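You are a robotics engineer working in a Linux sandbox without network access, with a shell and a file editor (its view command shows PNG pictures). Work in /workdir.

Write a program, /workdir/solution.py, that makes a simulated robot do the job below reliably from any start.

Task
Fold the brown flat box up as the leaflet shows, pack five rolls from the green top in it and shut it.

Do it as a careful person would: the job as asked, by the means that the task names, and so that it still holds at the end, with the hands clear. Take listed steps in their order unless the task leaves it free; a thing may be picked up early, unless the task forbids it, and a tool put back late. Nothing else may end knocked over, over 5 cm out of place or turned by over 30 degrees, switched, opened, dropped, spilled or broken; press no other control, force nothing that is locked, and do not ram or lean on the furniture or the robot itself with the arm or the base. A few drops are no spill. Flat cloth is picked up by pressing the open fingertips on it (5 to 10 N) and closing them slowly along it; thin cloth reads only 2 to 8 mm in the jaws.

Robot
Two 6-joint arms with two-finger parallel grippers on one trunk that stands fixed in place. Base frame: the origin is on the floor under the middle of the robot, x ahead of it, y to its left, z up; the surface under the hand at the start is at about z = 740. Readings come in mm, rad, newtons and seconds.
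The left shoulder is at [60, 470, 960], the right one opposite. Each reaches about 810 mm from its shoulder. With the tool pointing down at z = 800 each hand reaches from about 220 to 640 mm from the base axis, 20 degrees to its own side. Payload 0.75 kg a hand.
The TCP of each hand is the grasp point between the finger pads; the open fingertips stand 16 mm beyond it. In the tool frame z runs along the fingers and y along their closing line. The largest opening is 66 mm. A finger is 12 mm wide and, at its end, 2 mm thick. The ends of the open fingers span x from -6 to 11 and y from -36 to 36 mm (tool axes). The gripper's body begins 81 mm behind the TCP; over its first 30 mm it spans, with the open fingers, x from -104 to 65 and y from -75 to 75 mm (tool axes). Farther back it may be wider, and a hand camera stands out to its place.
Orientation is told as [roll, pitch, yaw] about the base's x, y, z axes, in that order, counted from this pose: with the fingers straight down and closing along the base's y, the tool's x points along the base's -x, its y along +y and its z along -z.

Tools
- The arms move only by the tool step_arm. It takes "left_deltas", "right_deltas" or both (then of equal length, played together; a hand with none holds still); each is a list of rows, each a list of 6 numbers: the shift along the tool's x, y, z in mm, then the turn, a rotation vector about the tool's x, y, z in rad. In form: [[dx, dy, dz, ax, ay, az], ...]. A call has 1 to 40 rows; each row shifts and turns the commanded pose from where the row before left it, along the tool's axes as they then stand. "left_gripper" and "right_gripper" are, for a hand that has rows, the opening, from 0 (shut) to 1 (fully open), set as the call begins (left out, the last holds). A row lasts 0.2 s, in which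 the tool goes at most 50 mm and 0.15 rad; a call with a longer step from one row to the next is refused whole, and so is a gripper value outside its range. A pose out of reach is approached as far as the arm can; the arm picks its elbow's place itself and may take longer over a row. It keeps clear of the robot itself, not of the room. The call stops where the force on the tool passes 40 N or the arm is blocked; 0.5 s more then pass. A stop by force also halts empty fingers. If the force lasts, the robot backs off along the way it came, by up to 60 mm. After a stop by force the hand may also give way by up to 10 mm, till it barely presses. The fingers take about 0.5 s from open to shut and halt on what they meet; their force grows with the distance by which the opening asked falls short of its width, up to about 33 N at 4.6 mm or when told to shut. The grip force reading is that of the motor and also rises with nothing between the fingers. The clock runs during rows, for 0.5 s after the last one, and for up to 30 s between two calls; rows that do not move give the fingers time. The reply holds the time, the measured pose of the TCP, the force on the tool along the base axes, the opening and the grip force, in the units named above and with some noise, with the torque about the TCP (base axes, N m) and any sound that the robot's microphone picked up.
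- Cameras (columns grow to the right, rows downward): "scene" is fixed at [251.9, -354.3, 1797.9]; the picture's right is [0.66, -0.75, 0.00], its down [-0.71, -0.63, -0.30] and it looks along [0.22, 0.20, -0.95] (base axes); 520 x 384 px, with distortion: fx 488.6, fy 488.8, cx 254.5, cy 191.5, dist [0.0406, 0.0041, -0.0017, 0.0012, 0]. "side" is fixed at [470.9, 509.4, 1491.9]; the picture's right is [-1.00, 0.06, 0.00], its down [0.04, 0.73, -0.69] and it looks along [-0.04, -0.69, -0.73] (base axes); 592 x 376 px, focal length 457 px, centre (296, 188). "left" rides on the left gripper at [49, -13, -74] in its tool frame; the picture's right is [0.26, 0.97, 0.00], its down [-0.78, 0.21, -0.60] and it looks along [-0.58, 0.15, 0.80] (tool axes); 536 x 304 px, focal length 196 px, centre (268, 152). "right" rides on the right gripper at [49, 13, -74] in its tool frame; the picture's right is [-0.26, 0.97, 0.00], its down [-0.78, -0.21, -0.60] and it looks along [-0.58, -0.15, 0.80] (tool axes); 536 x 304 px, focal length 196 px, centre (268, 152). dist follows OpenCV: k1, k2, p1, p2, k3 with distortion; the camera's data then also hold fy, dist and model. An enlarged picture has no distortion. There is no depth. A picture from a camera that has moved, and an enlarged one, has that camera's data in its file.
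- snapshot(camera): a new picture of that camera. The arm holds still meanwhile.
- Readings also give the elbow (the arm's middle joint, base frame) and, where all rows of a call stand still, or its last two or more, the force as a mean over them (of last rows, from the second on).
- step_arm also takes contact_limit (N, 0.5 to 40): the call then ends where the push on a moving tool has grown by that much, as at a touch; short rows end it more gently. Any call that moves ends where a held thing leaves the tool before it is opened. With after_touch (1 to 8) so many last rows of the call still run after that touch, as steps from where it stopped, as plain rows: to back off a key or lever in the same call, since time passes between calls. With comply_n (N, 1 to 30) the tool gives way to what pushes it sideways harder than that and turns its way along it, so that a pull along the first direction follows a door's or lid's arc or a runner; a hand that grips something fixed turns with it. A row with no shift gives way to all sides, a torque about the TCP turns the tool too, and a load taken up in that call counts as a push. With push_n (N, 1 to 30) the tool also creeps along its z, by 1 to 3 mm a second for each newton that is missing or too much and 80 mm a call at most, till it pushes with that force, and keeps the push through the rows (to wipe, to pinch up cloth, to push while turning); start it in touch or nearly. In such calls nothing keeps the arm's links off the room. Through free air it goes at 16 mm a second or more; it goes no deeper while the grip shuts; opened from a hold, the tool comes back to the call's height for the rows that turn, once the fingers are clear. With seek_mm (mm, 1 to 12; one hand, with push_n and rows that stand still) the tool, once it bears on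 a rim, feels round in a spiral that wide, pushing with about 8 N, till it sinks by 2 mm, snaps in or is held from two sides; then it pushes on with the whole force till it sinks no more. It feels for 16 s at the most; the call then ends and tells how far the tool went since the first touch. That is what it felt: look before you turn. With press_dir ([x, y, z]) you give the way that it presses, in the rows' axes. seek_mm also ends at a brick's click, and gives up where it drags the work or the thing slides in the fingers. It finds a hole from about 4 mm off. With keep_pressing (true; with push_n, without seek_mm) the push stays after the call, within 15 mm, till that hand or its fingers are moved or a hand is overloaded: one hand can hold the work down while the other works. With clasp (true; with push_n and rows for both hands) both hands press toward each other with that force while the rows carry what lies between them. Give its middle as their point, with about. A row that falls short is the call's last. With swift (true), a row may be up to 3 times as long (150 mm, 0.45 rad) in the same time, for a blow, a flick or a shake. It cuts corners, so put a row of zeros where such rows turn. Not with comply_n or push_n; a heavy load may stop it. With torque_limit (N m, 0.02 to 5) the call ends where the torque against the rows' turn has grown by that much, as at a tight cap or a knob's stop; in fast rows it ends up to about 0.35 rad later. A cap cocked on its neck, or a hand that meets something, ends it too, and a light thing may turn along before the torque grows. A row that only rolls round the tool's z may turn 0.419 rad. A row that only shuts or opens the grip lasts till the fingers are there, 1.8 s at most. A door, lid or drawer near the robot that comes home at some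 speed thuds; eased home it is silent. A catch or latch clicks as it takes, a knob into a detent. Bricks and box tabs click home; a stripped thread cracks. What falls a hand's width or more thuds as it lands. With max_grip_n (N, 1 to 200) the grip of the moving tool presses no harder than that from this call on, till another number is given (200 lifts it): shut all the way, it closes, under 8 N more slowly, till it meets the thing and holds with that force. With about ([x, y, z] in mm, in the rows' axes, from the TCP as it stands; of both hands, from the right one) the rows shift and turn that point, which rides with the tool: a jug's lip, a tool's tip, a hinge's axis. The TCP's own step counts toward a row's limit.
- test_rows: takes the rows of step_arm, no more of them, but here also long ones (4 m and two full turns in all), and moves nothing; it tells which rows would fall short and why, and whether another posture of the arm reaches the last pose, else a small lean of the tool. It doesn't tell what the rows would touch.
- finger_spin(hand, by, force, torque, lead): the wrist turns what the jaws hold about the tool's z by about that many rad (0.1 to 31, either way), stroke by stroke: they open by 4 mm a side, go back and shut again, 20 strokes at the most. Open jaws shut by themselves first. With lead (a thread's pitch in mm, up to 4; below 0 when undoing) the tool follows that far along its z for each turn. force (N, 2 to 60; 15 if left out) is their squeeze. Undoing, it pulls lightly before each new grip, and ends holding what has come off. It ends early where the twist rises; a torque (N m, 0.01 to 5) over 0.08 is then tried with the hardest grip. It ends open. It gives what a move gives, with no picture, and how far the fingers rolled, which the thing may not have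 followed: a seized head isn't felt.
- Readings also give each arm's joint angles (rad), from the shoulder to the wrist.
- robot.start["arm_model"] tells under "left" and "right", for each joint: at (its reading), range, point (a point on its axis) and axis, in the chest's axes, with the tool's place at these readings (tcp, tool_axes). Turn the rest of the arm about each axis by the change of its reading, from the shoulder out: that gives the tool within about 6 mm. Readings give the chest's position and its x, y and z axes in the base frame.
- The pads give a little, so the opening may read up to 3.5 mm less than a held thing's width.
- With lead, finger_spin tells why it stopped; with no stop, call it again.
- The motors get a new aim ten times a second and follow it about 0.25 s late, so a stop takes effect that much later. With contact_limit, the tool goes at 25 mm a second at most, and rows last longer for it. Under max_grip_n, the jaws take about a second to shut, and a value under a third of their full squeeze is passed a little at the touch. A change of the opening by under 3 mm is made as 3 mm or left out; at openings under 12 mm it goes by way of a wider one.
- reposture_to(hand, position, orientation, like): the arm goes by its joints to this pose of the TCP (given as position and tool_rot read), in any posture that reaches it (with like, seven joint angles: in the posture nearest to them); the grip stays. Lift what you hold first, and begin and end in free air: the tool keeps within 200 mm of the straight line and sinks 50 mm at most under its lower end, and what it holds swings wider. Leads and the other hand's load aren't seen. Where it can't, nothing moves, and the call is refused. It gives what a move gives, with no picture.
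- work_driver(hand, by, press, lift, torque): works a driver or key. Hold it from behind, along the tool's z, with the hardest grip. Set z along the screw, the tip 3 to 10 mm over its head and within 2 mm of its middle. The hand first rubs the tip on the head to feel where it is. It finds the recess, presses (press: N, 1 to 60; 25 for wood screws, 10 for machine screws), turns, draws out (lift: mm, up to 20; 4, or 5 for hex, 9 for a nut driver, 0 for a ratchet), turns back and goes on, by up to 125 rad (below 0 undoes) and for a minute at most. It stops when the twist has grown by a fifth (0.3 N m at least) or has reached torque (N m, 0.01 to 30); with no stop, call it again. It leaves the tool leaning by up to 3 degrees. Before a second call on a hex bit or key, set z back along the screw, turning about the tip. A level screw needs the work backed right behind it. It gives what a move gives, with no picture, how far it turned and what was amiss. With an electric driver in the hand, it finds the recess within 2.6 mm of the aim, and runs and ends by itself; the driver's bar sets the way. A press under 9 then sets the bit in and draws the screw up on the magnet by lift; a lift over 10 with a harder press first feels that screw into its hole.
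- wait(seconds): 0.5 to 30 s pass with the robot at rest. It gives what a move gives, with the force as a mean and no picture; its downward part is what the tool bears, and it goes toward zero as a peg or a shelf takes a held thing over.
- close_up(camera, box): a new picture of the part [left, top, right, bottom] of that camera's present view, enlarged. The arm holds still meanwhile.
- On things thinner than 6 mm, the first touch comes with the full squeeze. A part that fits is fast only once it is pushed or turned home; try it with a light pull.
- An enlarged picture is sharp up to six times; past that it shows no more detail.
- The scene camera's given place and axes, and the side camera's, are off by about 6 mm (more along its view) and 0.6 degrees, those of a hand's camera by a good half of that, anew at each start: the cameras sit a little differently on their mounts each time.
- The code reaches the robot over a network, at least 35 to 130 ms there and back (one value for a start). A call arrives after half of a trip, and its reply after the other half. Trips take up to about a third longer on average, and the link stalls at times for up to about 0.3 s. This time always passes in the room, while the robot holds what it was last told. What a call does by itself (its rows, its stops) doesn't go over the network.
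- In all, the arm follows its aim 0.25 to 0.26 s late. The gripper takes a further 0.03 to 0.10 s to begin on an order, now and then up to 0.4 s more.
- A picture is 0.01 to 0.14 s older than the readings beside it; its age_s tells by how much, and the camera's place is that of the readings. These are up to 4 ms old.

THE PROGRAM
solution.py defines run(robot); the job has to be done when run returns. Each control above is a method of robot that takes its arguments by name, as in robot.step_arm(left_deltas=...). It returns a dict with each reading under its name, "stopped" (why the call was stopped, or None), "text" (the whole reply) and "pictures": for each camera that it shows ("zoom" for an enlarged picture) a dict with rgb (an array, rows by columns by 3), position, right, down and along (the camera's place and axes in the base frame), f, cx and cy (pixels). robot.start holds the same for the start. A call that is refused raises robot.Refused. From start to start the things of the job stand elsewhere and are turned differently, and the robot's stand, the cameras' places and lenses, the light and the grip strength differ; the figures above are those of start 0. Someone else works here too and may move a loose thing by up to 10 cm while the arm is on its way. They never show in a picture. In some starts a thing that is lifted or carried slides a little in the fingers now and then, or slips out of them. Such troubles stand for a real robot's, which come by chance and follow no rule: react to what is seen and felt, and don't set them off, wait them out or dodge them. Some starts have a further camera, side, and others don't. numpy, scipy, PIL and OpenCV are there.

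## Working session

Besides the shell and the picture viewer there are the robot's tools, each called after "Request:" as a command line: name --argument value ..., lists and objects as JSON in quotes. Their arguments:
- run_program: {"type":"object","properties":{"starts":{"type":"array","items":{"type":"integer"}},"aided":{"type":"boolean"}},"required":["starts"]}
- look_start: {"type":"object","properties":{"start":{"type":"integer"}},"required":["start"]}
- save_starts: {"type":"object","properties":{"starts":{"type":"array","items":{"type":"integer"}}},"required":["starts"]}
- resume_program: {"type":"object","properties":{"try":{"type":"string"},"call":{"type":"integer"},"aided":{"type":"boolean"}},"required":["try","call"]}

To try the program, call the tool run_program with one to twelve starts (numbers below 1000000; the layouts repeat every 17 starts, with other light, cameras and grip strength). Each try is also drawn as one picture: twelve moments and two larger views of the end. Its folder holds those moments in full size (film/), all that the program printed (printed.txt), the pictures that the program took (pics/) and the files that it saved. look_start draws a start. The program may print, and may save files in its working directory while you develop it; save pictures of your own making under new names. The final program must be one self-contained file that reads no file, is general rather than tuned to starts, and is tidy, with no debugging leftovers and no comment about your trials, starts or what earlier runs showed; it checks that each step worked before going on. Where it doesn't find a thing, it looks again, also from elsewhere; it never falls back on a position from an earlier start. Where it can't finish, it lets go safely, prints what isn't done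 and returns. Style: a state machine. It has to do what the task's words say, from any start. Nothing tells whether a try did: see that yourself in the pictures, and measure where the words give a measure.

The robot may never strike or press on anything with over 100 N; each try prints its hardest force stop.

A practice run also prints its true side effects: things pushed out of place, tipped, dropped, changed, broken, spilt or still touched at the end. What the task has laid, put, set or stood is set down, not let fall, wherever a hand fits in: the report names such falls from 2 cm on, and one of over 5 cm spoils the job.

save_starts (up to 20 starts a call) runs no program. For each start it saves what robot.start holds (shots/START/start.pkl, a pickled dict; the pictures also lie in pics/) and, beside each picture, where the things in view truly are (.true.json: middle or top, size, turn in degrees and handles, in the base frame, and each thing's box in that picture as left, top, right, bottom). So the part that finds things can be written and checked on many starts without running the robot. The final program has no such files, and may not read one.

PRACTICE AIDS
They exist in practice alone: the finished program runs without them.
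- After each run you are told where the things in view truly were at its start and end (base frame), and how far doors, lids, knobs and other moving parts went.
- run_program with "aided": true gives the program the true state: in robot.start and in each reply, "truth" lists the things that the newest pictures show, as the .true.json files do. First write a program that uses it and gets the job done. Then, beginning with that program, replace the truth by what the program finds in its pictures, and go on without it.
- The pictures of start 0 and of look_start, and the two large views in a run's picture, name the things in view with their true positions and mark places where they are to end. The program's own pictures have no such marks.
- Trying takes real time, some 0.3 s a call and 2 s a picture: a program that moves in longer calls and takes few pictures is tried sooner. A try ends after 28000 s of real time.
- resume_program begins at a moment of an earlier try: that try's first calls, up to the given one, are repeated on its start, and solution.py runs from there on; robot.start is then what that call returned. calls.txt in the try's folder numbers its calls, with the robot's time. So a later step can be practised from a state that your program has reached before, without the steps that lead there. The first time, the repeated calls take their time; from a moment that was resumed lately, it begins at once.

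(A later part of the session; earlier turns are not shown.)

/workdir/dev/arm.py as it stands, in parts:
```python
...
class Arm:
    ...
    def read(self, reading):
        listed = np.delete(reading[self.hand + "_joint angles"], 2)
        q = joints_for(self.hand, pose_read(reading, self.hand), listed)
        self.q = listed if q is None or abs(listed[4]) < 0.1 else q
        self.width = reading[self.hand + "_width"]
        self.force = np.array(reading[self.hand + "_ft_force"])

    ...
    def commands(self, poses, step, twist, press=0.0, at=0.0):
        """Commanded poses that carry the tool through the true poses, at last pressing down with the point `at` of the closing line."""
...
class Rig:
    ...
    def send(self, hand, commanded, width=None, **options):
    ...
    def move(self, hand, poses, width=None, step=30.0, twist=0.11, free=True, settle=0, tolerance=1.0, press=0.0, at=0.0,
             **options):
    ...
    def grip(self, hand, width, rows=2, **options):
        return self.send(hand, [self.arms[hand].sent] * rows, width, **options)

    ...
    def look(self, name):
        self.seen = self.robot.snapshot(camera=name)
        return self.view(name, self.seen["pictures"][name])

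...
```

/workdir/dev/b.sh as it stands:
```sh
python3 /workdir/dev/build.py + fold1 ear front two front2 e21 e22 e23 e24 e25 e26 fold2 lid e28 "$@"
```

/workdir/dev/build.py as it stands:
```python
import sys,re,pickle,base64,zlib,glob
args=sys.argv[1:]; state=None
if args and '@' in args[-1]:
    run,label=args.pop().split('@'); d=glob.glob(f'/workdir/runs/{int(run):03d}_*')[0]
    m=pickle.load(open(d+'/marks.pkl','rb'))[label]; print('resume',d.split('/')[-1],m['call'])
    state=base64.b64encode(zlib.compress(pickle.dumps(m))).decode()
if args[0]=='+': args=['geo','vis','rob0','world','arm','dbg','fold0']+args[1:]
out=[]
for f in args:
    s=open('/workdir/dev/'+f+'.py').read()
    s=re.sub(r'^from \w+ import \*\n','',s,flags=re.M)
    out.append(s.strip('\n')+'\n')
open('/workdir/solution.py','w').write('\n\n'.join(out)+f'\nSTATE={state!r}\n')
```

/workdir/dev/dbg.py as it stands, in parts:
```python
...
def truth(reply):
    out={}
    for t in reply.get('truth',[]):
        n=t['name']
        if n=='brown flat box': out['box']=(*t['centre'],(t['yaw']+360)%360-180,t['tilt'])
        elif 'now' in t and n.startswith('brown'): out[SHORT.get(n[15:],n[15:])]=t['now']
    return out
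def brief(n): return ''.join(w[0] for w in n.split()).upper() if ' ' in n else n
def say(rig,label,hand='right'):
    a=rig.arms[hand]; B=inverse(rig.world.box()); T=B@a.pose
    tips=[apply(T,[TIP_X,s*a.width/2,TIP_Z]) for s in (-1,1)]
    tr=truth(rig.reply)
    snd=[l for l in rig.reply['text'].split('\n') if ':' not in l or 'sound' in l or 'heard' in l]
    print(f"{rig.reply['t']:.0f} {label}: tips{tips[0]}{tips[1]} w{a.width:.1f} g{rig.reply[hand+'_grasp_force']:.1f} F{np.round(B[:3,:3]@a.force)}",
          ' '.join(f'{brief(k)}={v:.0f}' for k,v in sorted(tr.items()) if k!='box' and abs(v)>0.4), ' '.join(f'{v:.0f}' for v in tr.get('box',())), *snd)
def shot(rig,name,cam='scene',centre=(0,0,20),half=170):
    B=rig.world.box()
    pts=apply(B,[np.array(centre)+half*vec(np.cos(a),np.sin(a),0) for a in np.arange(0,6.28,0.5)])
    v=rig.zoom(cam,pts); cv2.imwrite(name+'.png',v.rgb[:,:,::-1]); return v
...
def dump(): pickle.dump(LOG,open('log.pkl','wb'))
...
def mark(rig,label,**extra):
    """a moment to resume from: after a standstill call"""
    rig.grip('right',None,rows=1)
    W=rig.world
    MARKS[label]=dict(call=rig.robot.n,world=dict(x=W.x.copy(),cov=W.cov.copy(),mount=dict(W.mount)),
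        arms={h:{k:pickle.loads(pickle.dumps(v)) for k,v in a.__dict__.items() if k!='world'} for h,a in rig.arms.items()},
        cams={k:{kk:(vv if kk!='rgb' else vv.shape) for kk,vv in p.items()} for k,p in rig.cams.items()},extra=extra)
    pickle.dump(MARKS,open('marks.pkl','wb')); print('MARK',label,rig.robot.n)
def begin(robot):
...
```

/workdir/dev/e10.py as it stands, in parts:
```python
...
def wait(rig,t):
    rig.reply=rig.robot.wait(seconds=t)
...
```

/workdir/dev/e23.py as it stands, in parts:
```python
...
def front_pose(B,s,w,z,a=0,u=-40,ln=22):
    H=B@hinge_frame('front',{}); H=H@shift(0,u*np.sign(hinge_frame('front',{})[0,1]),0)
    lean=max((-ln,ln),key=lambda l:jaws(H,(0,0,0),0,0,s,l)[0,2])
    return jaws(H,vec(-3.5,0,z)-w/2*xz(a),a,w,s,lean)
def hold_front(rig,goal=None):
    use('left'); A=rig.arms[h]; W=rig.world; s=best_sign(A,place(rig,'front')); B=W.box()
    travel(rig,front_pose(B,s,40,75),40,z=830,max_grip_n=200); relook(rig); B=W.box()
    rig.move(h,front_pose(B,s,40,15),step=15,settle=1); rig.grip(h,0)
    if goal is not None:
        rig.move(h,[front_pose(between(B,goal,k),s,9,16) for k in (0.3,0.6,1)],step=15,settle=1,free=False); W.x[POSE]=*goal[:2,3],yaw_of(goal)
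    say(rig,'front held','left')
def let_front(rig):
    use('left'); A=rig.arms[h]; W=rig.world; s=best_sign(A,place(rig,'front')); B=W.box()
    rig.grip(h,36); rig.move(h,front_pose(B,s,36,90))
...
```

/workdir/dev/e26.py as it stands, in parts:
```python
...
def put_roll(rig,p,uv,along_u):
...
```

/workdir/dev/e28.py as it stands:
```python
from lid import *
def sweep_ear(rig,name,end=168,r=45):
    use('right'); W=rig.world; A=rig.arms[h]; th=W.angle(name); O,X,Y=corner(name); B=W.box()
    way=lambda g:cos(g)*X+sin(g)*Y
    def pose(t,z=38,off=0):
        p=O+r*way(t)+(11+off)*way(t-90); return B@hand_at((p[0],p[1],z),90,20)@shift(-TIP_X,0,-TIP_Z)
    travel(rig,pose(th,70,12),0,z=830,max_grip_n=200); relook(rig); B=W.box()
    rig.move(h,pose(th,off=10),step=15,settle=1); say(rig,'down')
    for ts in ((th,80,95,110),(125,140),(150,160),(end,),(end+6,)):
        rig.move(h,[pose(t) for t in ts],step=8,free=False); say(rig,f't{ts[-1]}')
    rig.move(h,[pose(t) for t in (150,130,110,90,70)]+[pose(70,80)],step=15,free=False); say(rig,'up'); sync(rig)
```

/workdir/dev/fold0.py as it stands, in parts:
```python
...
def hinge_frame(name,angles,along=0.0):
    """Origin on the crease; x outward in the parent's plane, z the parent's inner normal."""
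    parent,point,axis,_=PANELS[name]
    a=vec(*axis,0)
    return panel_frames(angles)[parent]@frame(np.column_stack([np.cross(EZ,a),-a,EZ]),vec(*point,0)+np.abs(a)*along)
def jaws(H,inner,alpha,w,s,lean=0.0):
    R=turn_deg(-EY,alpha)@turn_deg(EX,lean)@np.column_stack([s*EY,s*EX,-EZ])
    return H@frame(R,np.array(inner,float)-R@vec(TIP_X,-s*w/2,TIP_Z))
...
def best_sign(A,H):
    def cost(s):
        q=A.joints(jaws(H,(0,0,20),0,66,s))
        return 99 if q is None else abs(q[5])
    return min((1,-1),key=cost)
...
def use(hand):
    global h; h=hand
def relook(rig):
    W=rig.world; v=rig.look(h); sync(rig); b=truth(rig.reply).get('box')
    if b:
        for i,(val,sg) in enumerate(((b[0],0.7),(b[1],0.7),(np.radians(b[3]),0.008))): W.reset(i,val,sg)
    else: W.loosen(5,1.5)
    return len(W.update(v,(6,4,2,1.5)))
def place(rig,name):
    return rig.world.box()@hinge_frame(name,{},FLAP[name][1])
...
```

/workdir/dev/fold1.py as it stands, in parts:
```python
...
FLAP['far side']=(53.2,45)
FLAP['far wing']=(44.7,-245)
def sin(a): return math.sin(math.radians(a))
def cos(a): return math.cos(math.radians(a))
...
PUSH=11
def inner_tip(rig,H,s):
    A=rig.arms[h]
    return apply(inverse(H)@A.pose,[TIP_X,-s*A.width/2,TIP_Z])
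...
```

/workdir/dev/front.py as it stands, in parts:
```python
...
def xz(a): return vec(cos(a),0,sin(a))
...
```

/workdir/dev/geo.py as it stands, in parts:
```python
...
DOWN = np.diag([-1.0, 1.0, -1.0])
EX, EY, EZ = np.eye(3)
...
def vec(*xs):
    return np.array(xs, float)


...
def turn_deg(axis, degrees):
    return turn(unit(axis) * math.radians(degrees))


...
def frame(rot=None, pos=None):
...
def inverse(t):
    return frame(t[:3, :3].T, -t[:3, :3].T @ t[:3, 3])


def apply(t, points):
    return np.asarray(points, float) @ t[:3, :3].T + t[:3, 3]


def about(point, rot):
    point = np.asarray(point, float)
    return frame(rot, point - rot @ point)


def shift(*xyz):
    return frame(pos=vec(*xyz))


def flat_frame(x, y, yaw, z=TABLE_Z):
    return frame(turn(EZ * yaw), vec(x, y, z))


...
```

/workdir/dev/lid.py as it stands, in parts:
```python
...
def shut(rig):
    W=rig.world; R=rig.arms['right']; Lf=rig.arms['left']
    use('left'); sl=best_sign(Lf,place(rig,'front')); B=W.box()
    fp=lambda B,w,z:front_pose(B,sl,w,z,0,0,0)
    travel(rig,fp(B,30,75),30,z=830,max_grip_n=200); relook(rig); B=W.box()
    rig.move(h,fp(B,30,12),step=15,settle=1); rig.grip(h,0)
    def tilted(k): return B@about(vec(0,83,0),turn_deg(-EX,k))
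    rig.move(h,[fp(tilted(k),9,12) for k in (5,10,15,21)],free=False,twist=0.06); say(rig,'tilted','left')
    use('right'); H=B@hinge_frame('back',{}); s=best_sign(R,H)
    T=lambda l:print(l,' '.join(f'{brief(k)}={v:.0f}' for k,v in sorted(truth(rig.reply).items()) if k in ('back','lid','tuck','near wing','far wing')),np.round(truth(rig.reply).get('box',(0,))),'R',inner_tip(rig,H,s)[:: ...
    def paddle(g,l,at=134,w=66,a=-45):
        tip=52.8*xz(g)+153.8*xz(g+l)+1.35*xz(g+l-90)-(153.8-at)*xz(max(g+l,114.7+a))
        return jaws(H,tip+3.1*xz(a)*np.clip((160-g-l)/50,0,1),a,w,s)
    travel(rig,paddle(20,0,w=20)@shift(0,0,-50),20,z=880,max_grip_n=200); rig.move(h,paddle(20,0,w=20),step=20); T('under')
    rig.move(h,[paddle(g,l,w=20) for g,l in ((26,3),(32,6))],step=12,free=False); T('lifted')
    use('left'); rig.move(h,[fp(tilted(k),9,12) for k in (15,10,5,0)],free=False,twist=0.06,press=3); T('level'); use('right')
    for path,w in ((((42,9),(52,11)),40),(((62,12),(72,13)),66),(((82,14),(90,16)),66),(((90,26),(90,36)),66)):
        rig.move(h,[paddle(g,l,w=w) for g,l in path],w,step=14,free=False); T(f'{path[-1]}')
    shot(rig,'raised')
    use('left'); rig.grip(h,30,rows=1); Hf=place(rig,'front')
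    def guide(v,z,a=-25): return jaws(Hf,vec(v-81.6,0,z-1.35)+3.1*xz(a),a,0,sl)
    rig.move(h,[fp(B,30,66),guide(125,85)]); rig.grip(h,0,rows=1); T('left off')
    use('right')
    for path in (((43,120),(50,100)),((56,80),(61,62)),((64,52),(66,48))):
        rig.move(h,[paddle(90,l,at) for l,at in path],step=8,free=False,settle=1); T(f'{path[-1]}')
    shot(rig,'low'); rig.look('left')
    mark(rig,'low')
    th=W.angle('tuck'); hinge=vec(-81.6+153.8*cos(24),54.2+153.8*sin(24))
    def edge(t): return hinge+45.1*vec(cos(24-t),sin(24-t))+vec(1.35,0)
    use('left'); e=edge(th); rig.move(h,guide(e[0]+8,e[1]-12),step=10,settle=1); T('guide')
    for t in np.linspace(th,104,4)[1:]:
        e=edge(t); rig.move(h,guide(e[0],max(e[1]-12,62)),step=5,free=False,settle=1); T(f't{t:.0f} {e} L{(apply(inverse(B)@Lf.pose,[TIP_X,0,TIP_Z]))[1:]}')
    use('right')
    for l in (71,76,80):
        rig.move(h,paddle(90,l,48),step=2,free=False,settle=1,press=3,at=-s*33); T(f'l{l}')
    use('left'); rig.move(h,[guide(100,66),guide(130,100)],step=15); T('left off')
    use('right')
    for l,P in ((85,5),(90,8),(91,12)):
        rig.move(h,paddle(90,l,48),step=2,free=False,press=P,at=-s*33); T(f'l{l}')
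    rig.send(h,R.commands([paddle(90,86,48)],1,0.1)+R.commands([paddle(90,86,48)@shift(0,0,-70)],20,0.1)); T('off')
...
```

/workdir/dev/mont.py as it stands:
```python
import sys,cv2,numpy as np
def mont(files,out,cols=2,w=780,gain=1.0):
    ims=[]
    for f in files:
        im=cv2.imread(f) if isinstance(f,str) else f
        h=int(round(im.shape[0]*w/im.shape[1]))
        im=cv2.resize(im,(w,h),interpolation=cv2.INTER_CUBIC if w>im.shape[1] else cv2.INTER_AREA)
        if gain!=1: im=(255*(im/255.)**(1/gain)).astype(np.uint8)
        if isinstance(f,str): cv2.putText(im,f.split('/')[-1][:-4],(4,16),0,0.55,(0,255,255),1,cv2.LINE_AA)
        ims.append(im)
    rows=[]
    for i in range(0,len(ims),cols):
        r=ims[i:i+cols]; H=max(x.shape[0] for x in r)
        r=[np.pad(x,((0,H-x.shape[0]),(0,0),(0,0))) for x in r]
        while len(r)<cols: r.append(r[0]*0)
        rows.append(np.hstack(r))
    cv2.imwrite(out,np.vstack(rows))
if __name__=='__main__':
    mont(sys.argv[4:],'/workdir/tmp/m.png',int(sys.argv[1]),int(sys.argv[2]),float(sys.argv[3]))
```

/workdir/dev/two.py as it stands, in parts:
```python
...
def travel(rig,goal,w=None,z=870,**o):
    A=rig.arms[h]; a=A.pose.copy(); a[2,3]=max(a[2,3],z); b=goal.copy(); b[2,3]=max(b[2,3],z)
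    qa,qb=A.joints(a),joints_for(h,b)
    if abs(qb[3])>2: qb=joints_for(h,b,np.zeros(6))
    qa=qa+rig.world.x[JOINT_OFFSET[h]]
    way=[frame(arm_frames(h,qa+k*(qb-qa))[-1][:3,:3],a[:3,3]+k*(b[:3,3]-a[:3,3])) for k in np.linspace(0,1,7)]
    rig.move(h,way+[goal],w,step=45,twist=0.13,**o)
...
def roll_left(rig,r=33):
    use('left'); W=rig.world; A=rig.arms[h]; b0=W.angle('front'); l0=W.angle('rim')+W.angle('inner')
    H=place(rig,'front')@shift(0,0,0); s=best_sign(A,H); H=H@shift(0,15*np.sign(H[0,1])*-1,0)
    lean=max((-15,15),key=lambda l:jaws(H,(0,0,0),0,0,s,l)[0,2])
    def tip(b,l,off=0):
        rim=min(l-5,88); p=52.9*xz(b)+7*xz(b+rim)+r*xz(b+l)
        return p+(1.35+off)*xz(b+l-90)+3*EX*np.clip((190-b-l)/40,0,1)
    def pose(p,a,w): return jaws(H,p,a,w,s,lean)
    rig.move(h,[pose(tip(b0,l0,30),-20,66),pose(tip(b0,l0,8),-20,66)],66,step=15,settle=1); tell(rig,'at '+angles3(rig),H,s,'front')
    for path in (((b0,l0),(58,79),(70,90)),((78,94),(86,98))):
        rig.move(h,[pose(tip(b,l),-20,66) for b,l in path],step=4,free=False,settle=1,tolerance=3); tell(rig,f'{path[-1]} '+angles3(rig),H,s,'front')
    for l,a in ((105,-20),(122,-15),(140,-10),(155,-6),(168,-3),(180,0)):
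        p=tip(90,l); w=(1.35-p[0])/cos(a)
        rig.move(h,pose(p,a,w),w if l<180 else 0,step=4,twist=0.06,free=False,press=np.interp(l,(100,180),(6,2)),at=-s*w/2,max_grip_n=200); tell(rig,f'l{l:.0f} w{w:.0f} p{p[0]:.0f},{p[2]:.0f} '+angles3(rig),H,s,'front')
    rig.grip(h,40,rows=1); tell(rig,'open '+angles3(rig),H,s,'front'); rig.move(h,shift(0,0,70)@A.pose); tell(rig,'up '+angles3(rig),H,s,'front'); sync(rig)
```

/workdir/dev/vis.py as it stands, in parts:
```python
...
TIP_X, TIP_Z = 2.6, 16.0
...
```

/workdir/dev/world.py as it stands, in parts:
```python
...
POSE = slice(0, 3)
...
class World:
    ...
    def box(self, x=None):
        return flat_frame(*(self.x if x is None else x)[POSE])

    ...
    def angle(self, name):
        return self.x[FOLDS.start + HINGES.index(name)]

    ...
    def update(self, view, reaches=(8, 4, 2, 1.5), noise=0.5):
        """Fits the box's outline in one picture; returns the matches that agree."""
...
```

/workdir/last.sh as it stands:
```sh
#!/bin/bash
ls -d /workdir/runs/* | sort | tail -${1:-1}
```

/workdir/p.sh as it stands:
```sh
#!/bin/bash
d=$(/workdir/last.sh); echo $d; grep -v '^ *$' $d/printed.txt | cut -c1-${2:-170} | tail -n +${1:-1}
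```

Request:
resume_program --try "054_start2" --call 686 --aided true

```text
start 2: the program ran to its end; ended at 1010 s after 31 calls; force stops 0; side effects: band box front is still touched; band box inner is still touched; band box lid is still touched; picture: runs/056_start2/film.png
truly, at the start (base frame, mm): brown flat box middle [435.0, -249.0, 741.0], turned 179.0 degrees; roll middle [347.0, 76.0, 750.0], turned -33.0 degrees; brown flat box inside top [435.0, -250.0, 743.0], turned 179.0 degrees; roll middle [310.0, -24.0, 750.0], turned -65.0 degrees; roll middle [440.0, -20.0, 750.0], turned 10.0 degrees; roll middle [447.0, 82.0, 750.0], turned 29.0 degrees; roll middle [556.0, 22.0, 750.0], turned 82.0 degrees; brown flat box right side middle [302.0, -246.0, 741.0], turned to 0.0 degrees (shut 90.0, open 0.0); brown flat box front wall middle [437.0, -140.0, 741.0], turned to -0.0 degrees (shut 90.0, open 0.0); brown flat box back wall middle [433.0, -357.0, 741.0], turned to -0.0 degrees (shut 90.0, open 0.0); brown flat box right front ear middle [304.0, -139.0, 741.0], turned to -0.0 degrees (shut 90.0, open 0.0); brown flat box wall top middle [438.0, -111.0, 741.0], turned to -0.0 degrees (shut 90.0, open 0.0); brown flat box right back ear middle [300.0, -354.0, 741.0], turned to 0.0 degrees (shut 90.0, open 0.0); brown flat box inner wall middle [438.0, -81.0, 741.0], turned to -0.0 degrees (shut 90.0, open 0.0); brown flat box left side middle [568.0, -251.0, 741.0], turned to 0.0 degrees (shut 90.0, open 0.0); brown flat box left front ear middle [570.0, -144.0, 741.0], turned to -0.0 degrees (shut 90.0, open 0.0)
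truly, at the end (base frame, mm): brown flat box middle [408.0, -79.0, 743.0], turned -178.0 degrees; roll middle [301.0, 292.0, 750.0], turned -16.0 degrees; brown flat box inside top [408.0, -80.0, 745.0], turned -178.0 degrees; roll middle [395.0, 292.0, 750.0], turned 46.0 degrees; roll middle [310.0, 202.0, 750.0], turned -48.0 degrees; roll middle [442.0, 201.0, 750.0], turned 27.0 degrees; roll middle [556.0, 22.0, 750.0], turned 82.0 degrees; brown flat box front wall middle [406.0, 3.0, 768.0], turned to 90.0 degrees (shut 90.0, open 0.0); brown flat box inner wall middle [406.0, -3.0, 769.0], turned to 96.1 degrees (shut 90.0, open 0.0); brown flat box wall top middle [406.0, 0.0, 795.0], turned to 84.4 degrees (shut 90.0, open 0.0); brown flat box lid middle [409.0, -139.0, 872.0], turned to 13.1 degrees (shut 90.0, open 0.0); brown flat box lid flap middle [408.0, -98.0, 951.0], turned to 62.0 degrees (shut 90.0, open 0.0); brown flat box left lid wing middle [512.0, -116.0, 870.0], turned to 86.6 degrees (shut 90.0, open 0.0); brown flat box right lid wing middle [308.0, -121.0, 870.0], turned to 93.6 degrees (shut 90.0, open 0.0); brown flat box left side middle [515.0, -75.0, 770.0], turned to 89.0 degrees (shut 90.0, open 0.0); brown flat box right side middle [301.0, -81.0, 770.0], turned to 89.0 degrees (shut 90.0, open 0.0)
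truly, parts that move: brown flat box right side turns from 90 (shut) to 0 (open) degrees: 0 at the start, 0 to 89 on the way, 89 at the end; brown flat box front wall turns from 90 (shut) to 0 (open) degrees: -0 at the start, -0 to 90.4 on the way, 90 at the end; brown flat box back wall turns from 90 (shut) to 0 (open) degrees: -0 at the start, -0.1 to -0 on the way, -0.1 at the end; brown flat box right front ear turns from 90 (shut) to 0 (open) degrees: -0 at the start, -0 to 89.9 on the way, 89.6 at the end; brown flat box wall top turns from 90 (shut) to 0 (open) degrees: -0 at the start, -0 to 84.5 on the way, 84.4 at the end; brown flat box right back ear turns from 90 (shut) to 0 (open) degrees: 0 at the start, 0 to 0 on the way, 0 at the end; brown flat box inner wall turns from 90 (shut) to 0 (open) degrees: -0 at the start, -0 to 98.1 on the way, 96.1 at the end; brown flat box left side turns from 90 (shut) to 0 (open) degrees: 0 at the start, 0 to 89 on the way, 89 at the end
```

```bash
cd /workdir; ./p.sh 1 220; cd $(./last.sh); python3 /workdir/dev/mont.py 4 400 1.3 g72a.png g82a.png g86a.png g90a.png g72b.png g82b.png g86b.png g90b.png
```

```text
/workdir/runs/056_start2
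996 tilted: tips[-1.7 80.3 10.7][-1.7 88.9  7.6] w9.1 g29.1 F[ 13. -16.  -0.] FS=89 FW=87 front=90 inner=98 lid=-7 NFE=90 NS=89 rim=83 tuck=62 407 -72 767 1 18
under R [187.9  49.7] [1.8 2.3] 
    u lid=-2 tuck=62 [407. -72. 769.   1.  19.]
lifted R [161.5 100.3] [ 1.4 -6.9] 
level R [-165.3    7.9] [ 1.4 -7.3] 
(52, 11) R [100.5 157.6] [ 2.1 -6.8] 
    g52 FW=87 lid=13 NW=94 tuck=62 [408. -78. 744.   2.   2.]
(72, 13) R [ 32.1 181.5] [ 3.4 -2.7] 
    g72 FW=87 lid=11 NW=94 tuck=62 [408. -78. 743.   2.   1.]
MARK g72 705
(78, 14) R [ 10.5 183.9] [5.4 0.1] 
    g78 FW=87 lid=10 NW=94 tuck=62 [408. -79. 743.   2.   1.]
(82, 14) R [ -2.4 184. ] [5.1 1.8] 
    g82 FW=87 lid=10 NW=94 tuck=62 [408. -79. 743.   2.   1.]
(86, 14) R [-15.1 182.8] [4.9 0.6] 
    g86 FW=87 lid=10 NW=94 tuck=62 [408. -79. 743.   2.   1.]
(90, 16) R [-31.3 180.2] [7.6 2. ] 
    g90 FW=87 lid=13 NW=94 tuck=62 [408. -79. 743.   2.   1.]
```

View /workdir/tmp/m.png

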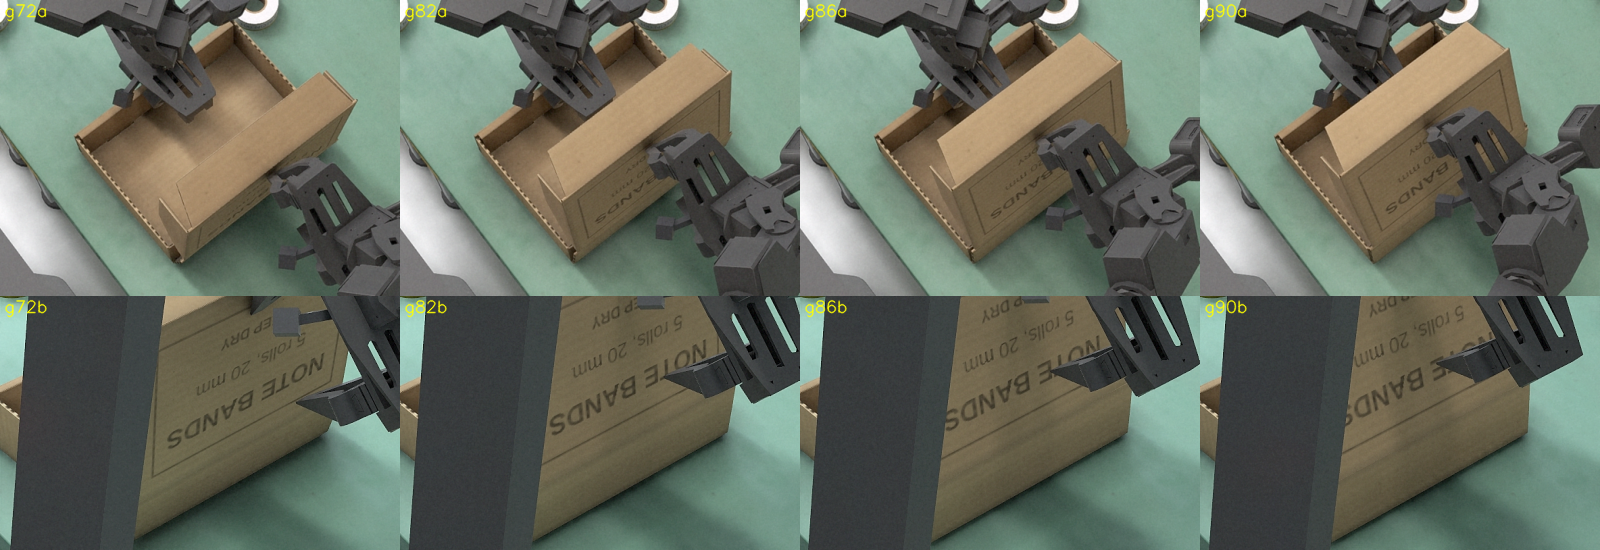

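```bash
cd /workdir/dev; cat > e29.py <<'E'
from e28 import *
def both(rig,name):
    shot(rig,name+'a',centre=(0,0,50),half=140); t=truth(rig.seen); shot(rig,name+'b','side',(0,0,50),140); t.update(truth(rig.seen))
    print('   ',name,' '.join(f'{brief(k)}={v:.0f}' for k,v in sorted(t.items()) if k!='box' and ('back' in k or 'wing' in k or k in('lid','tuck'))),np.round(t.get('box',0)))
def paddle_at(H,s,g,l,at=134,w=66,a=-45):
    tip=52.8*xz(g)+153.8*xz(g+l)+1.35*xz(g+l-90)-(153.8-at)*xz(max(g+l,114.7+a))
    return jaws(H,tip+3.1*xz(a)*np.clip((160-g-l)/50,0,1),a,w,s)
def raise_lid(rig):
    W=rig.world; R=rig.arms['right']; Lf=rig.arms['left']
    use('left'); sl=best_sign(Lf,place(rig,'front')); B=W.box()
    fp=lambda B,w,z:front_pose(B,sl,w,z,0,0,0)
    travel(rig,fp(B,30,75),30,z=830,max_grip_n=200); relook(rig); B=W.box()
    use('right'); H=B@hinge_frame('back',{}); s=best_sign(R,H)
    paddle=lambda *a,**k:paddle_at(H,s,*a,**k)
    travel(rig,jaws(H,(250,0,60),-45,20,s),20,z=850,max_grip_n=200)
    use('left'); rig.move(h,fp(B,30,12),step=15,settle=1); rig.grip(h,0)
    def tilted(k): return B@about(vec(0,83,0),turn_deg(-EX,k))
    rig.move(h,[fp(tilted(k),9,12) for k in (5,10,15,21)],free=False,twist=0.06); say(rig,'tilted','left')
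    use('right')
    rig.move(h,[paddle(20,0,w=20)]+[paddle(g,l,w=20) for g,l in ((26,3),(32,6))],step=16,free=False)
    use('left'); rig.move(h,[fp(tilted(k),9,12) for k in (15,10,5,0)],free=False,twist=0.06,press=3); use('right')
    rig.move(h,[paddle(g,l,w=40) for g,l in ((42,9),(52,11))],40,step=14,free=False)
    use('left'); rig.grip(h,30,rows=1); Hf=place(rig,'front')
    rig.move(h,[fp(B,30,66),jaws(Hf,vec(60,0,100),-25,30,sl)]); relook(rig); rig.grip(h,0,rows=1); print('box',W.x[POSE])
def lower_lid(rig):
    W=rig.world; R=rig.arms['right']; Lf=rig.arms['left']; B=W.box()
    H=B@hinge_frame('back',{}); s=best_sign(R,H); Hf=place(rig,'front'); sl=best_sign(Lf,Hf)
    paddle=lambda *a,**k:paddle_at(H,s,*a,**k)
    T=lambda l:print(l,' '.join(f'{brief(k)}={v:.0f}' for k,v in sorted(truth(rig.reply).items()) if k in ('back','lid','tuck','near wing','far wing')),np.round(truth(rig.reply).get('box',(0,))),'R',inner_tip(rig,H,s,R)[::2],H[:3,:3].T[::2]@R.force,rig.reply.get('heard',''))
    def guide(v,z,a=-25): return jaws(Hf,vec(v-81.6,0,z-1.35)+3.1*xz(a),a,0,sl)
    use('right')
    for path in (((62,12),(72,12),(82,12),(90,13)),((90,26),(90,36))):
        rig.move(h,[paddle(g,l) for g,l in path],66,step=14,free=False); T(f'{path[-1]}')
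    both(rig,'raised')
    for path in (((43,120),(50,100)),((56,80),(61,62)),((64,52),(66,48))):
        rig.move(h,[paddle(90,l,at) for l,at in path],step=8,free=False,settle=1); T(f'{path[-1]}')
    both(rig,'low'); rig.look('left')
    mark(rig,'low')
    th=W.angle('tuck'); hinge=vec(-81.6+153.8*cos(24),54.2+153.8*sin(24))
    def edge(t): return hinge+45.1*vec(cos(24-t),sin(24-t))+vec(1.35,0)
    use('left'); e=edge(th); rig.move(h,guide(e[0]+8,e[1]-12),step=10,settle=1); T('guide')
    for t in np.linspace(th,104,4)[1:]:
        e=edge(t); rig.move(h,guide(e[0],max(e[1]-12,62)),step=5,free=False,settle=1); T(f't{t:.0f} {e} L{(apply(inverse(B)@Lf.pose,[TIP_X,0,TIP_Z]))[1:]}')
    both(rig,'guided')
    use('right')
    for l in (71,76,80):
        rig.move(h,paddle(90,l,48),step=2,free=False,settle=1,press=3,at=-s*33); T(f'l{l}')
    both(rig,'in')
    use('left'); rig.move(h,[guide(100,66),guide(130,100)],step=15); T('left off')
    use('right')
    for l,P in ((85,5),(90,8),(91,12)):
        rig.move(h,paddle(90,l,48),step=2,free=False,press=P,at=-s*33); T(f'l{l}')
    rig.send(h,R.commands([paddle(90,86,48)],1,0.1)+R.commands([paddle(90,86,48)@shift(0,0,-70)],20,0.1)); T('off')
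    rig.robot.wait(seconds=10); both(rig,'shut'); rig.grip(h,None); T('end')
E
sed -i 's/^def inner_tip(rig,H,s):/def inner_tip(rig,H,s,A=None):/; s/^    A=rig.arms\[h\]\n    return apply(inverse(H)@A.pose/XX/' fold1.py
python3 - <<'E'
s=open('/workdir/dev/fold1.py').read()
s=s.replace("""def inner_tip(rig,H,s,A=None):
    A=rig.arms[h]""","""def inner_tip(rig,H,s,A=None):
    A=A or rig.arms[h]""")
open('/workdir/dev/fold1.py','w').write(s)
E
cat > e27.py <<'E'
from e29 import *
def run(robot):
  try:
    rig=begin(robot); W=rig.world
    use('right'); travel(rig,frame(DOWN,(380,-350,900)),66)
    hold_front(rig,flat_frame(385,20,0)); let_front(rig)
    for p,uv,k in (((310,202),(52,-34),1),((442,201),(-52,-34),1),((395,292),(52,34),1),((301,292),(-52,34),1)):
        put_roll(rig,p,uv,k)
    mark(rig,'packed')
    raise_lid(rig)
    mark(rig,'raised')
    lower_lid(rig)
  finally:
    dump(); print(' '*2600)
E
sed -i 's/ e28 "/ e28 e29 "/' b.sh; ./b.sh e27 "54@ears"
```

```text
resume 054_start2 686
```

Request:
resume_program --try "054_start2" --call 686 --aided true

```text
start 2: the program crashed; ended at 999 s after 10 calls; force stops 0; side effects: none; picture: runs/057_start2/film.png
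truly, at the start (base frame, mm): brown flat box middle [435.0, -249.0, 741.0], turned 179.0 degrees; roll middle [347.0, 76.0, 750.0], turned -33.0 degrees; brown flat box inside top [435.0, -250.0, 743.0], turned 179.0 degrees; roll middle [310.0, -24.0, 750.0], turned -65.0 degrees; roll middle [440.0, -20.0, 750.0], turned 10.0 degrees; roll middle [447.0, 82.0, 750.0], turned 29.0 degrees; roll middle [556.0, 22.0, 750.0], turned 82.0 degrees; brown flat box right side middle [302.0, -246.0, 741.0], turned to 0.0 degrees (shut 90.0, open 0.0); brown flat box front wall middle [437.0, -140.0, 741.0], turned to -0.0 degrees (shut 90.0, open 0.0); brown flat box back wall middle [433.0, -357.0, 741.0], turned to -0.0 degrees (shut 90.0, open 0.0); brown flat box right front ear middle [304.0, -139.0, 741.0], turned to -0.0 degrees (shut 90.0, open 0.0); brown flat box wall top middle [438.0, -111.0, 741.0], turned to -0.0 degrees (shut 90.0, open 0.0); brown flat box right back ear middle [300.0, -354.0, 741.0], turned to 0.0 degrees (shut 90.0, open 0.0); brown flat box inner wall middle [438.0, -81.0, 741.0], turned to -0.0 degrees (shut 90.0, open 0.0); brown flat box left side middle [568.0, -251.0, 741.0], turned to 0.0 degrees (shut 90.0, open 0.0); brown flat box left front ear middle [570.0, -144.0, 741.0], turned to -0.0 degrees (shut 90.0, open 0.0)
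truly, at the end (base frame, mm): brown flat box middle [386.0, 22.0, 742.0], turned 180.0 degrees; roll middle [301.0, 292.0, 750.0], turned -16.0 degrees; brown flat box inside top [386.0, 20.0, 743.0], turned 180.0 degrees; roll middle [395.0, 292.0, 750.0], turned 46.0 degrees; roll middle [310.0, 202.0, 750.0], turned -48.0 degrees; roll middle [442.0, 201.0, 750.0], turned 27.0 degrees; roll middle [556.0, 22.0, 750.0], turned 82.0 degrees; brown flat box wall top middle [386.0, 101.0, 795.0], turned to 82.0 degrees (shut 90.0, open 0.0); brown flat box inner wall middle [386.0, 97.0, 769.0], turned to 97.1 degrees (shut 90.0, open 0.0); brown flat box front wall middle [386.0, 104.0, 768.0], turned to 89.5 degrees (shut 90.0, open 0.0); brown flat box right side middle [279.0, 22.0, 768.0], turned to 88.8 degrees (shut 90.0, open 0.0); brown flat box lid flap middle [385.0, -276.0, 761.0], turned to 62.7 degrees (shut 90.0, open 0.0); brown flat box right back ear middle [308.0, -59.0, 769.0], turned to 84.7 degrees (shut 90.0, open 0.0); brown flat box left side middle [493.0, 22.0, 768.0], turned to 88.8 degrees (shut 90.0, open 0.0); brown flat box left back ear middle [464.0, -57.0, 769.0], turned to 87.9 degrees (shut 90.0, open 0.0); brown flat box back wall middle [386.0, -86.0, 742.0], turned to -0.0 degrees (shut 90.0, open 0.0)
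truly, parts that move: brown flat box right side turns from 90 (shut) to 0 (open) degrees: 0 at the start, 0 to 88.8 on the way, 88.8 at the end; brown flat box front wall turns from 90 (shut) to 0 (open) degrees: -0 at the start, -0 to 89.6 on the way, 89.5 at the end; brown flat box back wall turns from 90 (shut) to 0 (open) degrees: -0 at the start, -0.1 to 0.2 on the way, -0 at the end; brown flat box right front ear turns from 90 (shut) to 0 (open) degrees: -0 at the start, -0 to 89.6 on the way, 89.6 at the end; brown flat box wall top turns from 90 (shut) to 0 (open) degrees: -0 at the start, -0 to 82.5 on the way, 82 at the end; brown flat box right back ear turns from 90 (shut) to 0 (open) degrees: 0 at the start, 0 to 84.8 on the way, 84.7 at the end; brown flat box inner wall turns from 90 (shut) to 0 (open) degrees: -0 at the start, -0 to 98.1 on the way, 97.1 at the end; brown flat box left side turns from 90 (shut) to 0 (open) degrees: 0 at the start, 0 to 88.8 on the way, 88.8 at the end
                                                                                                                                                                                                                                                                                                                                                                                                                                                                                                                                                                                                                                                                                                                                                                                                                                                                                                                                                                                                                                                                                                                                                                                                                                                                                                                                                                                                                                     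                                                                                                                                                                                                                                                                                
Traceback (most recent call last):
  File "solution.py", line 1528, in run
    put_roll(rig,p,uv,k)
    ~~~~~~~~^^^^^^^^^^^^
  File "solution.py", line 1359, in put_roll
    G=min((B@hand_at((*uv,20+2.7),k,0) for k in ((90,-90) if along_u else (0,180))),key=lambda T:abs(joints_for(h,T)[5]))
  File "solution.py", line 1359, in <lambda>
    G=min((B@hand_at((*uv,20+2.7),k,0) for k in ((90,-90) if along_u else (0,180))),key=lambda T:abs(joints_for(h,T)[5]))
                                                                                                     ~~~~~~~~~~~~~~~^^^
TypeError: 'NoneType' object is not subscriptable
```

```bash
cd /workdir; ./p.sh 1 220; cd $(./last.sh); python3 /workdir/dev/mont.py 5 320 1.3 {raised,low,guided,in,shut}a.png {raised,low,guided,in,shut}b.png
```

```text
/workdir/runs/057_start2
996 front held: tips[-39.4  75.4  14.6][-39.4  83.8  14.7] w8.4 g33.3 F[  5. -11.  -2.] FS=89 front=90 inner=98 NBE=85 NFE=90 NS=89 rim=82 tuck=63 386 21 742 0 0
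Traceback (most recent call last):
  File "solution.py", line 1528, in run
    put_roll(rig,p,uv,k)
    ~~~~~~~~^^^^^^^^^^^^
  File "solution.py", line 1359, in put_roll
    G=min((B@hand_at((*uv,20+2.7),k,0) for k in ((90,-90) if along_u else (0,180))),key=lambda T:abs(joints_for(h,T)[5]))
  File "solution.py", line 1359, in <lambda>
    G=min((B@hand_at((*uv,20+2.7),k,0) for k in ((90,-90) if along_u else (0,180))),key=lambda T:abs(joints_for(h,T)[5]))
                                                                                                     ~~~~~~~~~~~~~~~^^^
TypeError: 'NoneType' object is not subscriptable[ WARN:0@0.006] global loadsave.cpp:275 findDecoder imread_('raiseda.png'): can't open/read file: check file path/integrity
Traceback (most recent call last):
  File "/workdir/dev/mont.py", line 19, in <module>
    mont(sys.argv[4:],'/workdir/tmp/m.png',int(sys.argv[1]),int(sys.argv[2]),float(sys.argv[3]))
    ~~~~^^^^^^^^^^^^^^^^^^^^^^^^^^^^^^^^^^^^^^^^^^^^^^^^^^^^^^^^^^^^^^^^^^^^^^^^^^^^^^^^^^^^^^^^
  File "/workdir/dev/mont.py", line 6, in mont
    h=int(round(im.shape[0]*w/im.shape[1]))
                ^^^^^^^^
AttributeError: 'NoneType' object has no attribute 'shape'
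```

View /workdir/tmp/m.png

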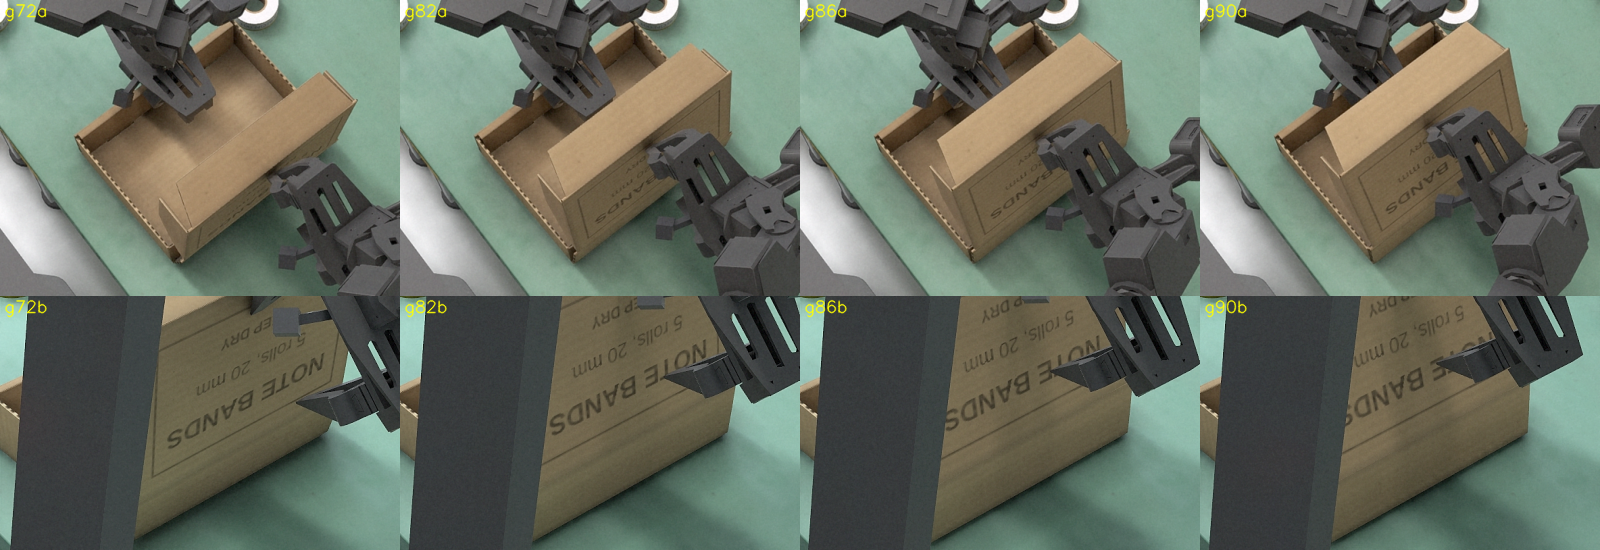

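```bash
cd /workdir/dev; sed -i 's/flat_frame(385,20,0)/flat_frame(385,40,0)/' e27.py; ./b.sh e27 "54@ears"
```

```text
resume 054_start2 686
```

Request:
resume_program --try "054_start2" --call 686 --aided true

```text
start 2: the program ran to its end; ended at 1137 s after 111 calls; force stops 0; side effects: none; picture: runs/058_start2/film.png
truly, at the start (base frame, mm): brown flat box middle [435.0, -249.0, 741.0], turned 179.0 degrees; roll middle [347.0, 76.0, 750.0], turned -33.0 degrees; brown flat box inside top [435.0, -250.0, 743.0], turned 179.0 degrees; roll middle [310.0, -24.0, 750.0], turned -65.0 degrees; roll middle [440.0, -20.0, 750.0], turned 10.0 degrees; roll middle [447.0, 82.0, 750.0], turned 29.0 degrees; roll middle [556.0, 22.0, 750.0], turned 82.0 degrees; brown flat box right side middle [302.0, -246.0, 741.0], turned to 0.0 degrees (shut 90.0, open 0.0); brown flat box front wall middle [437.0, -140.0, 741.0], turned to -0.0 degrees (shut 90.0, open 0.0); brown flat box back wall middle [433.0, -357.0, 741.0], turned to -0.0 degrees (shut 90.0, open 0.0); brown flat box right front ear middle [304.0, -139.0, 741.0], turned to -0.0 degrees (shut 90.0, open 0.0); brown flat box wall top middle [438.0, -111.0, 741.0], turned to -0.0 degrees (shut 90.0, open 0.0); brown flat box right back ear middle [300.0, -354.0, 741.0], turned to 0.0 degrees (shut 90.0, open 0.0); brown flat box inner wall middle [438.0, -81.0, 741.0], turned to -0.0 degrees (shut 90.0, open 0.0); brown flat box left side middle [568.0, -251.0, 741.0], turned to 0.0 degrees (shut 90.0, open 0.0); brown flat box left front ear middle [570.0, -144.0, 741.0], turned to -0.0 degrees (shut 90.0, open 0.0)
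truly, at the end (base frame, mm): brown flat box middle [384.0, 324.0, 741.0], turned -179.0 degrees; roll middle [331.0, 357.0, 753.0], turned -68.0 degrees; brown flat box inside top [384.0, 322.0, 743.0], turned -179.0 degrees; roll middle [435.0, 361.0, 753.0], turned -15.0 degrees; roll middle [433.0, 293.0, 753.0], turned -90.0 degrees; roll middle [330.0, 300.0, 753.0], turned -29.0 degrees; roll middle [556.0, 22.0, 750.0], turned 82.0 degrees; brown flat box lid flap middle [387.0, 45.0, 833.0], turned to 63.3 degrees (shut 90.0, open 0.0); brown flat box back wall middle [385.0, 217.0, 751.0], turned to 19.8 degrees (shut 90.0, open 0.0); brown flat box lid middle [386.0, 120.0, 785.0], turned to -0.2 degrees (shut 90.0, open 0.0); brown flat box left back ear middle [463.0, 245.0, 769.0], turned to 87.4 degrees (shut 90.0, open 0.0); brown flat box right back ear middle [307.0, 242.0, 769.0], turned to 84.7 degrees (shut 90.0, open 0.0); brown flat box right lid wing middle [285.0, 123.0, 805.0], turned to 93.6 degrees (shut 90.0, open 0.0); brown flat box left lid wing middle [489.0, 124.0, 805.0], turned to 86.6 degrees (shut 90.0, open 0.0); brown flat box left side middle [491.0, 325.0, 768.0], turned to 88.8 degrees (shut 90.0, open 0.0); brown flat box right side middle [277.0, 323.0, 768.0], turned to 88.8 degrees (shut 90.0, open 0.0)
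truly, parts that move: brown flat box right side turns from 90 (shut) to 0 (open) degrees: 0 at the start, 0 to 88.9 on the way, 88.8 at the end; brown flat box front wall turns from 90 (shut) to 0 (open) degrees: -0 at the start, -0 to 89.9 on the way, 89.5 at the end; brown flat box back wall turns from 90 (shut) to 0 (open) degrees: -0 at the start, -0.2 to 47.2 on the way, 19.8 at the end; brown flat box right front ear turns from 90 (shut) to 0 (open) degrees: -0 at the start, -0 to 89.7 on the way, 89.6 at the end; brown flat box wall top turns from 90 (shut) to 0 (open) degrees: -0 at the start, -0 to 83.3 on the way, 82.6 at the end; brown flat box right back ear turns from 90 (shut) to 0 (open) degrees: 0 at the start, 0 to 85.5 on the way, 84.7 at the end; brown flat box inner wall turns from 90 (shut) to 0 (open) degrees: -0 at the start, -0 to 98.1 on the way, 96.5 at the end; brown flat box left side turns from 90 (shut) to 0 (open) degrees: 0 at the start, 0 to 88.9 on the way, 88.8 at the end
```

```bash
cd /workdir; ./p.sh 1 220; cd $(./last.sh); python3 /workdir/dev/mont.py 5 320 1.3 {raised,low,guided,in,shut}a.png {raised,low,guided,in,shut}b.png
```

```text
/workdir/runs/058_start2
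997 front held: tips[-38.8  74.9  14.9][-38.8  83.3  14.9] w8.4 g32.7 F[  6. -12.  -2.] FS=89 front=90 inner=98 NBE=85 NFE=90 NS=89 rim=82 tuck=63 388 41 742 0 0
tilt 0.0
roll w 51.7
1015 put: tips[ 21.8 -34.4  71.6][ 80.3 -34.8  71.6] w58.5 g0.1 F[ 12. -15.  -4.] FBE=88 FS=89 front=90 inner=97 NBE=85 NS=89 rim=82 tuck=63 388 41 741 0 0
tilt 0.0
roll w 52.8
1031 put: tips[-80.3 -33.2  78.3][-21.4 -33.9  78.4] w58.9 g0.0 F[-1.  2. -7.] FBE=88 front=90 inner=97 NBE=85 NFE=90 NS=89 rim=82 tuck=63 386 41 741 0 0
tilt 0.0
roll w 51.7
1048 put: tips[22.7 34.5 76.6][81.6 34.1 76.4] w58.9 g0.0 F[-3.  1. -7.] FBE=88 FS=89 front=90 inner=97 NFE=90 NS=89 rim=82 tuck=63 386 41 741 0 0
tilt 0.0
roll w 52.1
1064 put: tips[-82.4  32.5  76.7][-23.1  32.1  76.6] w59.3 g0.1 F[-2.  1. -7.] FS=89 front=90 inner=97 NBE=85 NFE=90 NS=89 rim=82 tuck=63 386 41 741 0 0
MARK packed 741
1079 tilted: tips[-2.2 78.9 13.5][-2.1 86.7 10.5] w8.4 g32.8 F[10. -8. -4.] FBE=88 FS=89 front=90 inner=98 lid=-0 NFE=90 NS=89 rim=82 tuck=63 383 47 769 -1 20
box [386.2  73.    0. ]
MARK raised 756
(90, 13) back=47 FW=87 lid=10 tuck=62 [386. 194. 750.   0.   6.] R [-25.8 177. ] [10.6  0.7] 
(90, 36) back=43 FW=87 lid=5 NW=94 tuck=62 [384. 290. 741.   0.   0.] R [-74.6 153.7] [11.6  1.7] 
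    raised back=36 FBE=87 FW=87 lid=4 NBE=85 NW=94 tuck=62 [384. 305. 742.   1.   0.]
(50, 100) back=30 FW=87 lid=2 NW=94 tuck=64 [384. 323. 741.   1.   0.] R [-73.7 114.8] [-8.8 -5.6] 
(61, 62) back=20 FW=87 lid=-0 NW=94 tuck=63 [384. 323. 741.   1.   0.] R [-53.2  81.1] [-8.5 -7.6] 
(66, 48) back=20 FW=87 lid=-0 NW=94 tuck=63 [384. 324. 741.   1.   0.] R [-41.7  72.1] [0.1 2.7] 
    low back=20 FBE=87 FW=87 lid=-0 NBE=85 NW=94 tuck=63 [384. 324. 741.   1.   0.]
MARK low 770
guide back=20 FW=87 lid=-0 NW=94 tuck=63 [384. 324. 741.   1.   0.] R [-41.6  70.9] [0.9 2. ] 
t76 [87.9 81.1] L[88.1 68.6] back=20 FW=87 lid=-0 NW=94 tuck=63 [384. 324. 741.   1.   0.] R [-41.4  70.4] [1.1 2.4] 
t90 [78.5 75.5] L[78.4 61. ] back=20 FW=87 lid=-0 NW=94 tuck=63 [384. 324. 741.   1.   0.] R [-41.5  69.8] [1.  1.8] 
t104 [68.1 72.3] L[69.3 59.7] back=20 FW=87 lid=-0 NW=94 tuck=63 [384. 324. 741.   1.   0.] R [-41.4  69.4] [1.2 1.8] 
    guided back=20 FBE=87 FW=87 lid=-0 NBE=85 NW=94 tuck=63 [384. 324. 741.   1.   0.]
l71 back=20 FW=87 lid=-0 NW=94 tuck=63 [384. 324. 741.   1.   0.] R [-46.2  68.9] [-6.8 -6. ] 
l76 back=20 FW=87 lid=-0 NW=94 tuck=63 [384. 324. 741.   1.   0.] R [-48.9  65.6] [-9.5 -6.3] 
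l80 back=20 FW=87 lid=-0 NW=94 tuck=63 [384. 324. 741.   1.   0.] R [-47.3  61.9] [-6.7 -7.6] 
    in back=20 FBE=87 FW=87 lid=-0 NBE=85 NW=94 tuck=63 [384. 324. 741.   1.   0.]
left off back=20 FW=87 lid=-0 NW=94 tuck=63 [384. 324. 741.   1.   0.] R [-47.5  62.8] [-6.4 -7. ] 
l85 back=20 FW=87 lid=-0 NW=94 tuck=63 [384. 324. 741.   1.   0.] R [-43.   44.3] [10.5  9.5] 
l90 back=20 FW=87 lid=-0 NW=94 tuck=63 [384. 324. 741.   1.   0.] R [-43.1  43.6] [12.6 17.4] 
l91 back=20 FW=87 lid=-0 NW=94 tuck=63 [384. 324. 741.   1.   0.] R [-42.5  42.1] [ 8.  19.5] 
off back=20 FW=87 lid=-0 NW=94 tuck=63 [384. 324. 741.   1.   0.] R [ -0.4 105.4] [-9.  -7.6] 
    shut back=20 FBE=87 FW=87 lid=-0 NBE=85 NW=94 tuck=63 [384. 324. 741.   1.   0.]
end back=20 FW=87 lid=-0 NW=94 tuck=63 [384. 324. 741.   1.   0.] R [  1.4 107. ] [-4.4 -5.5] 
```

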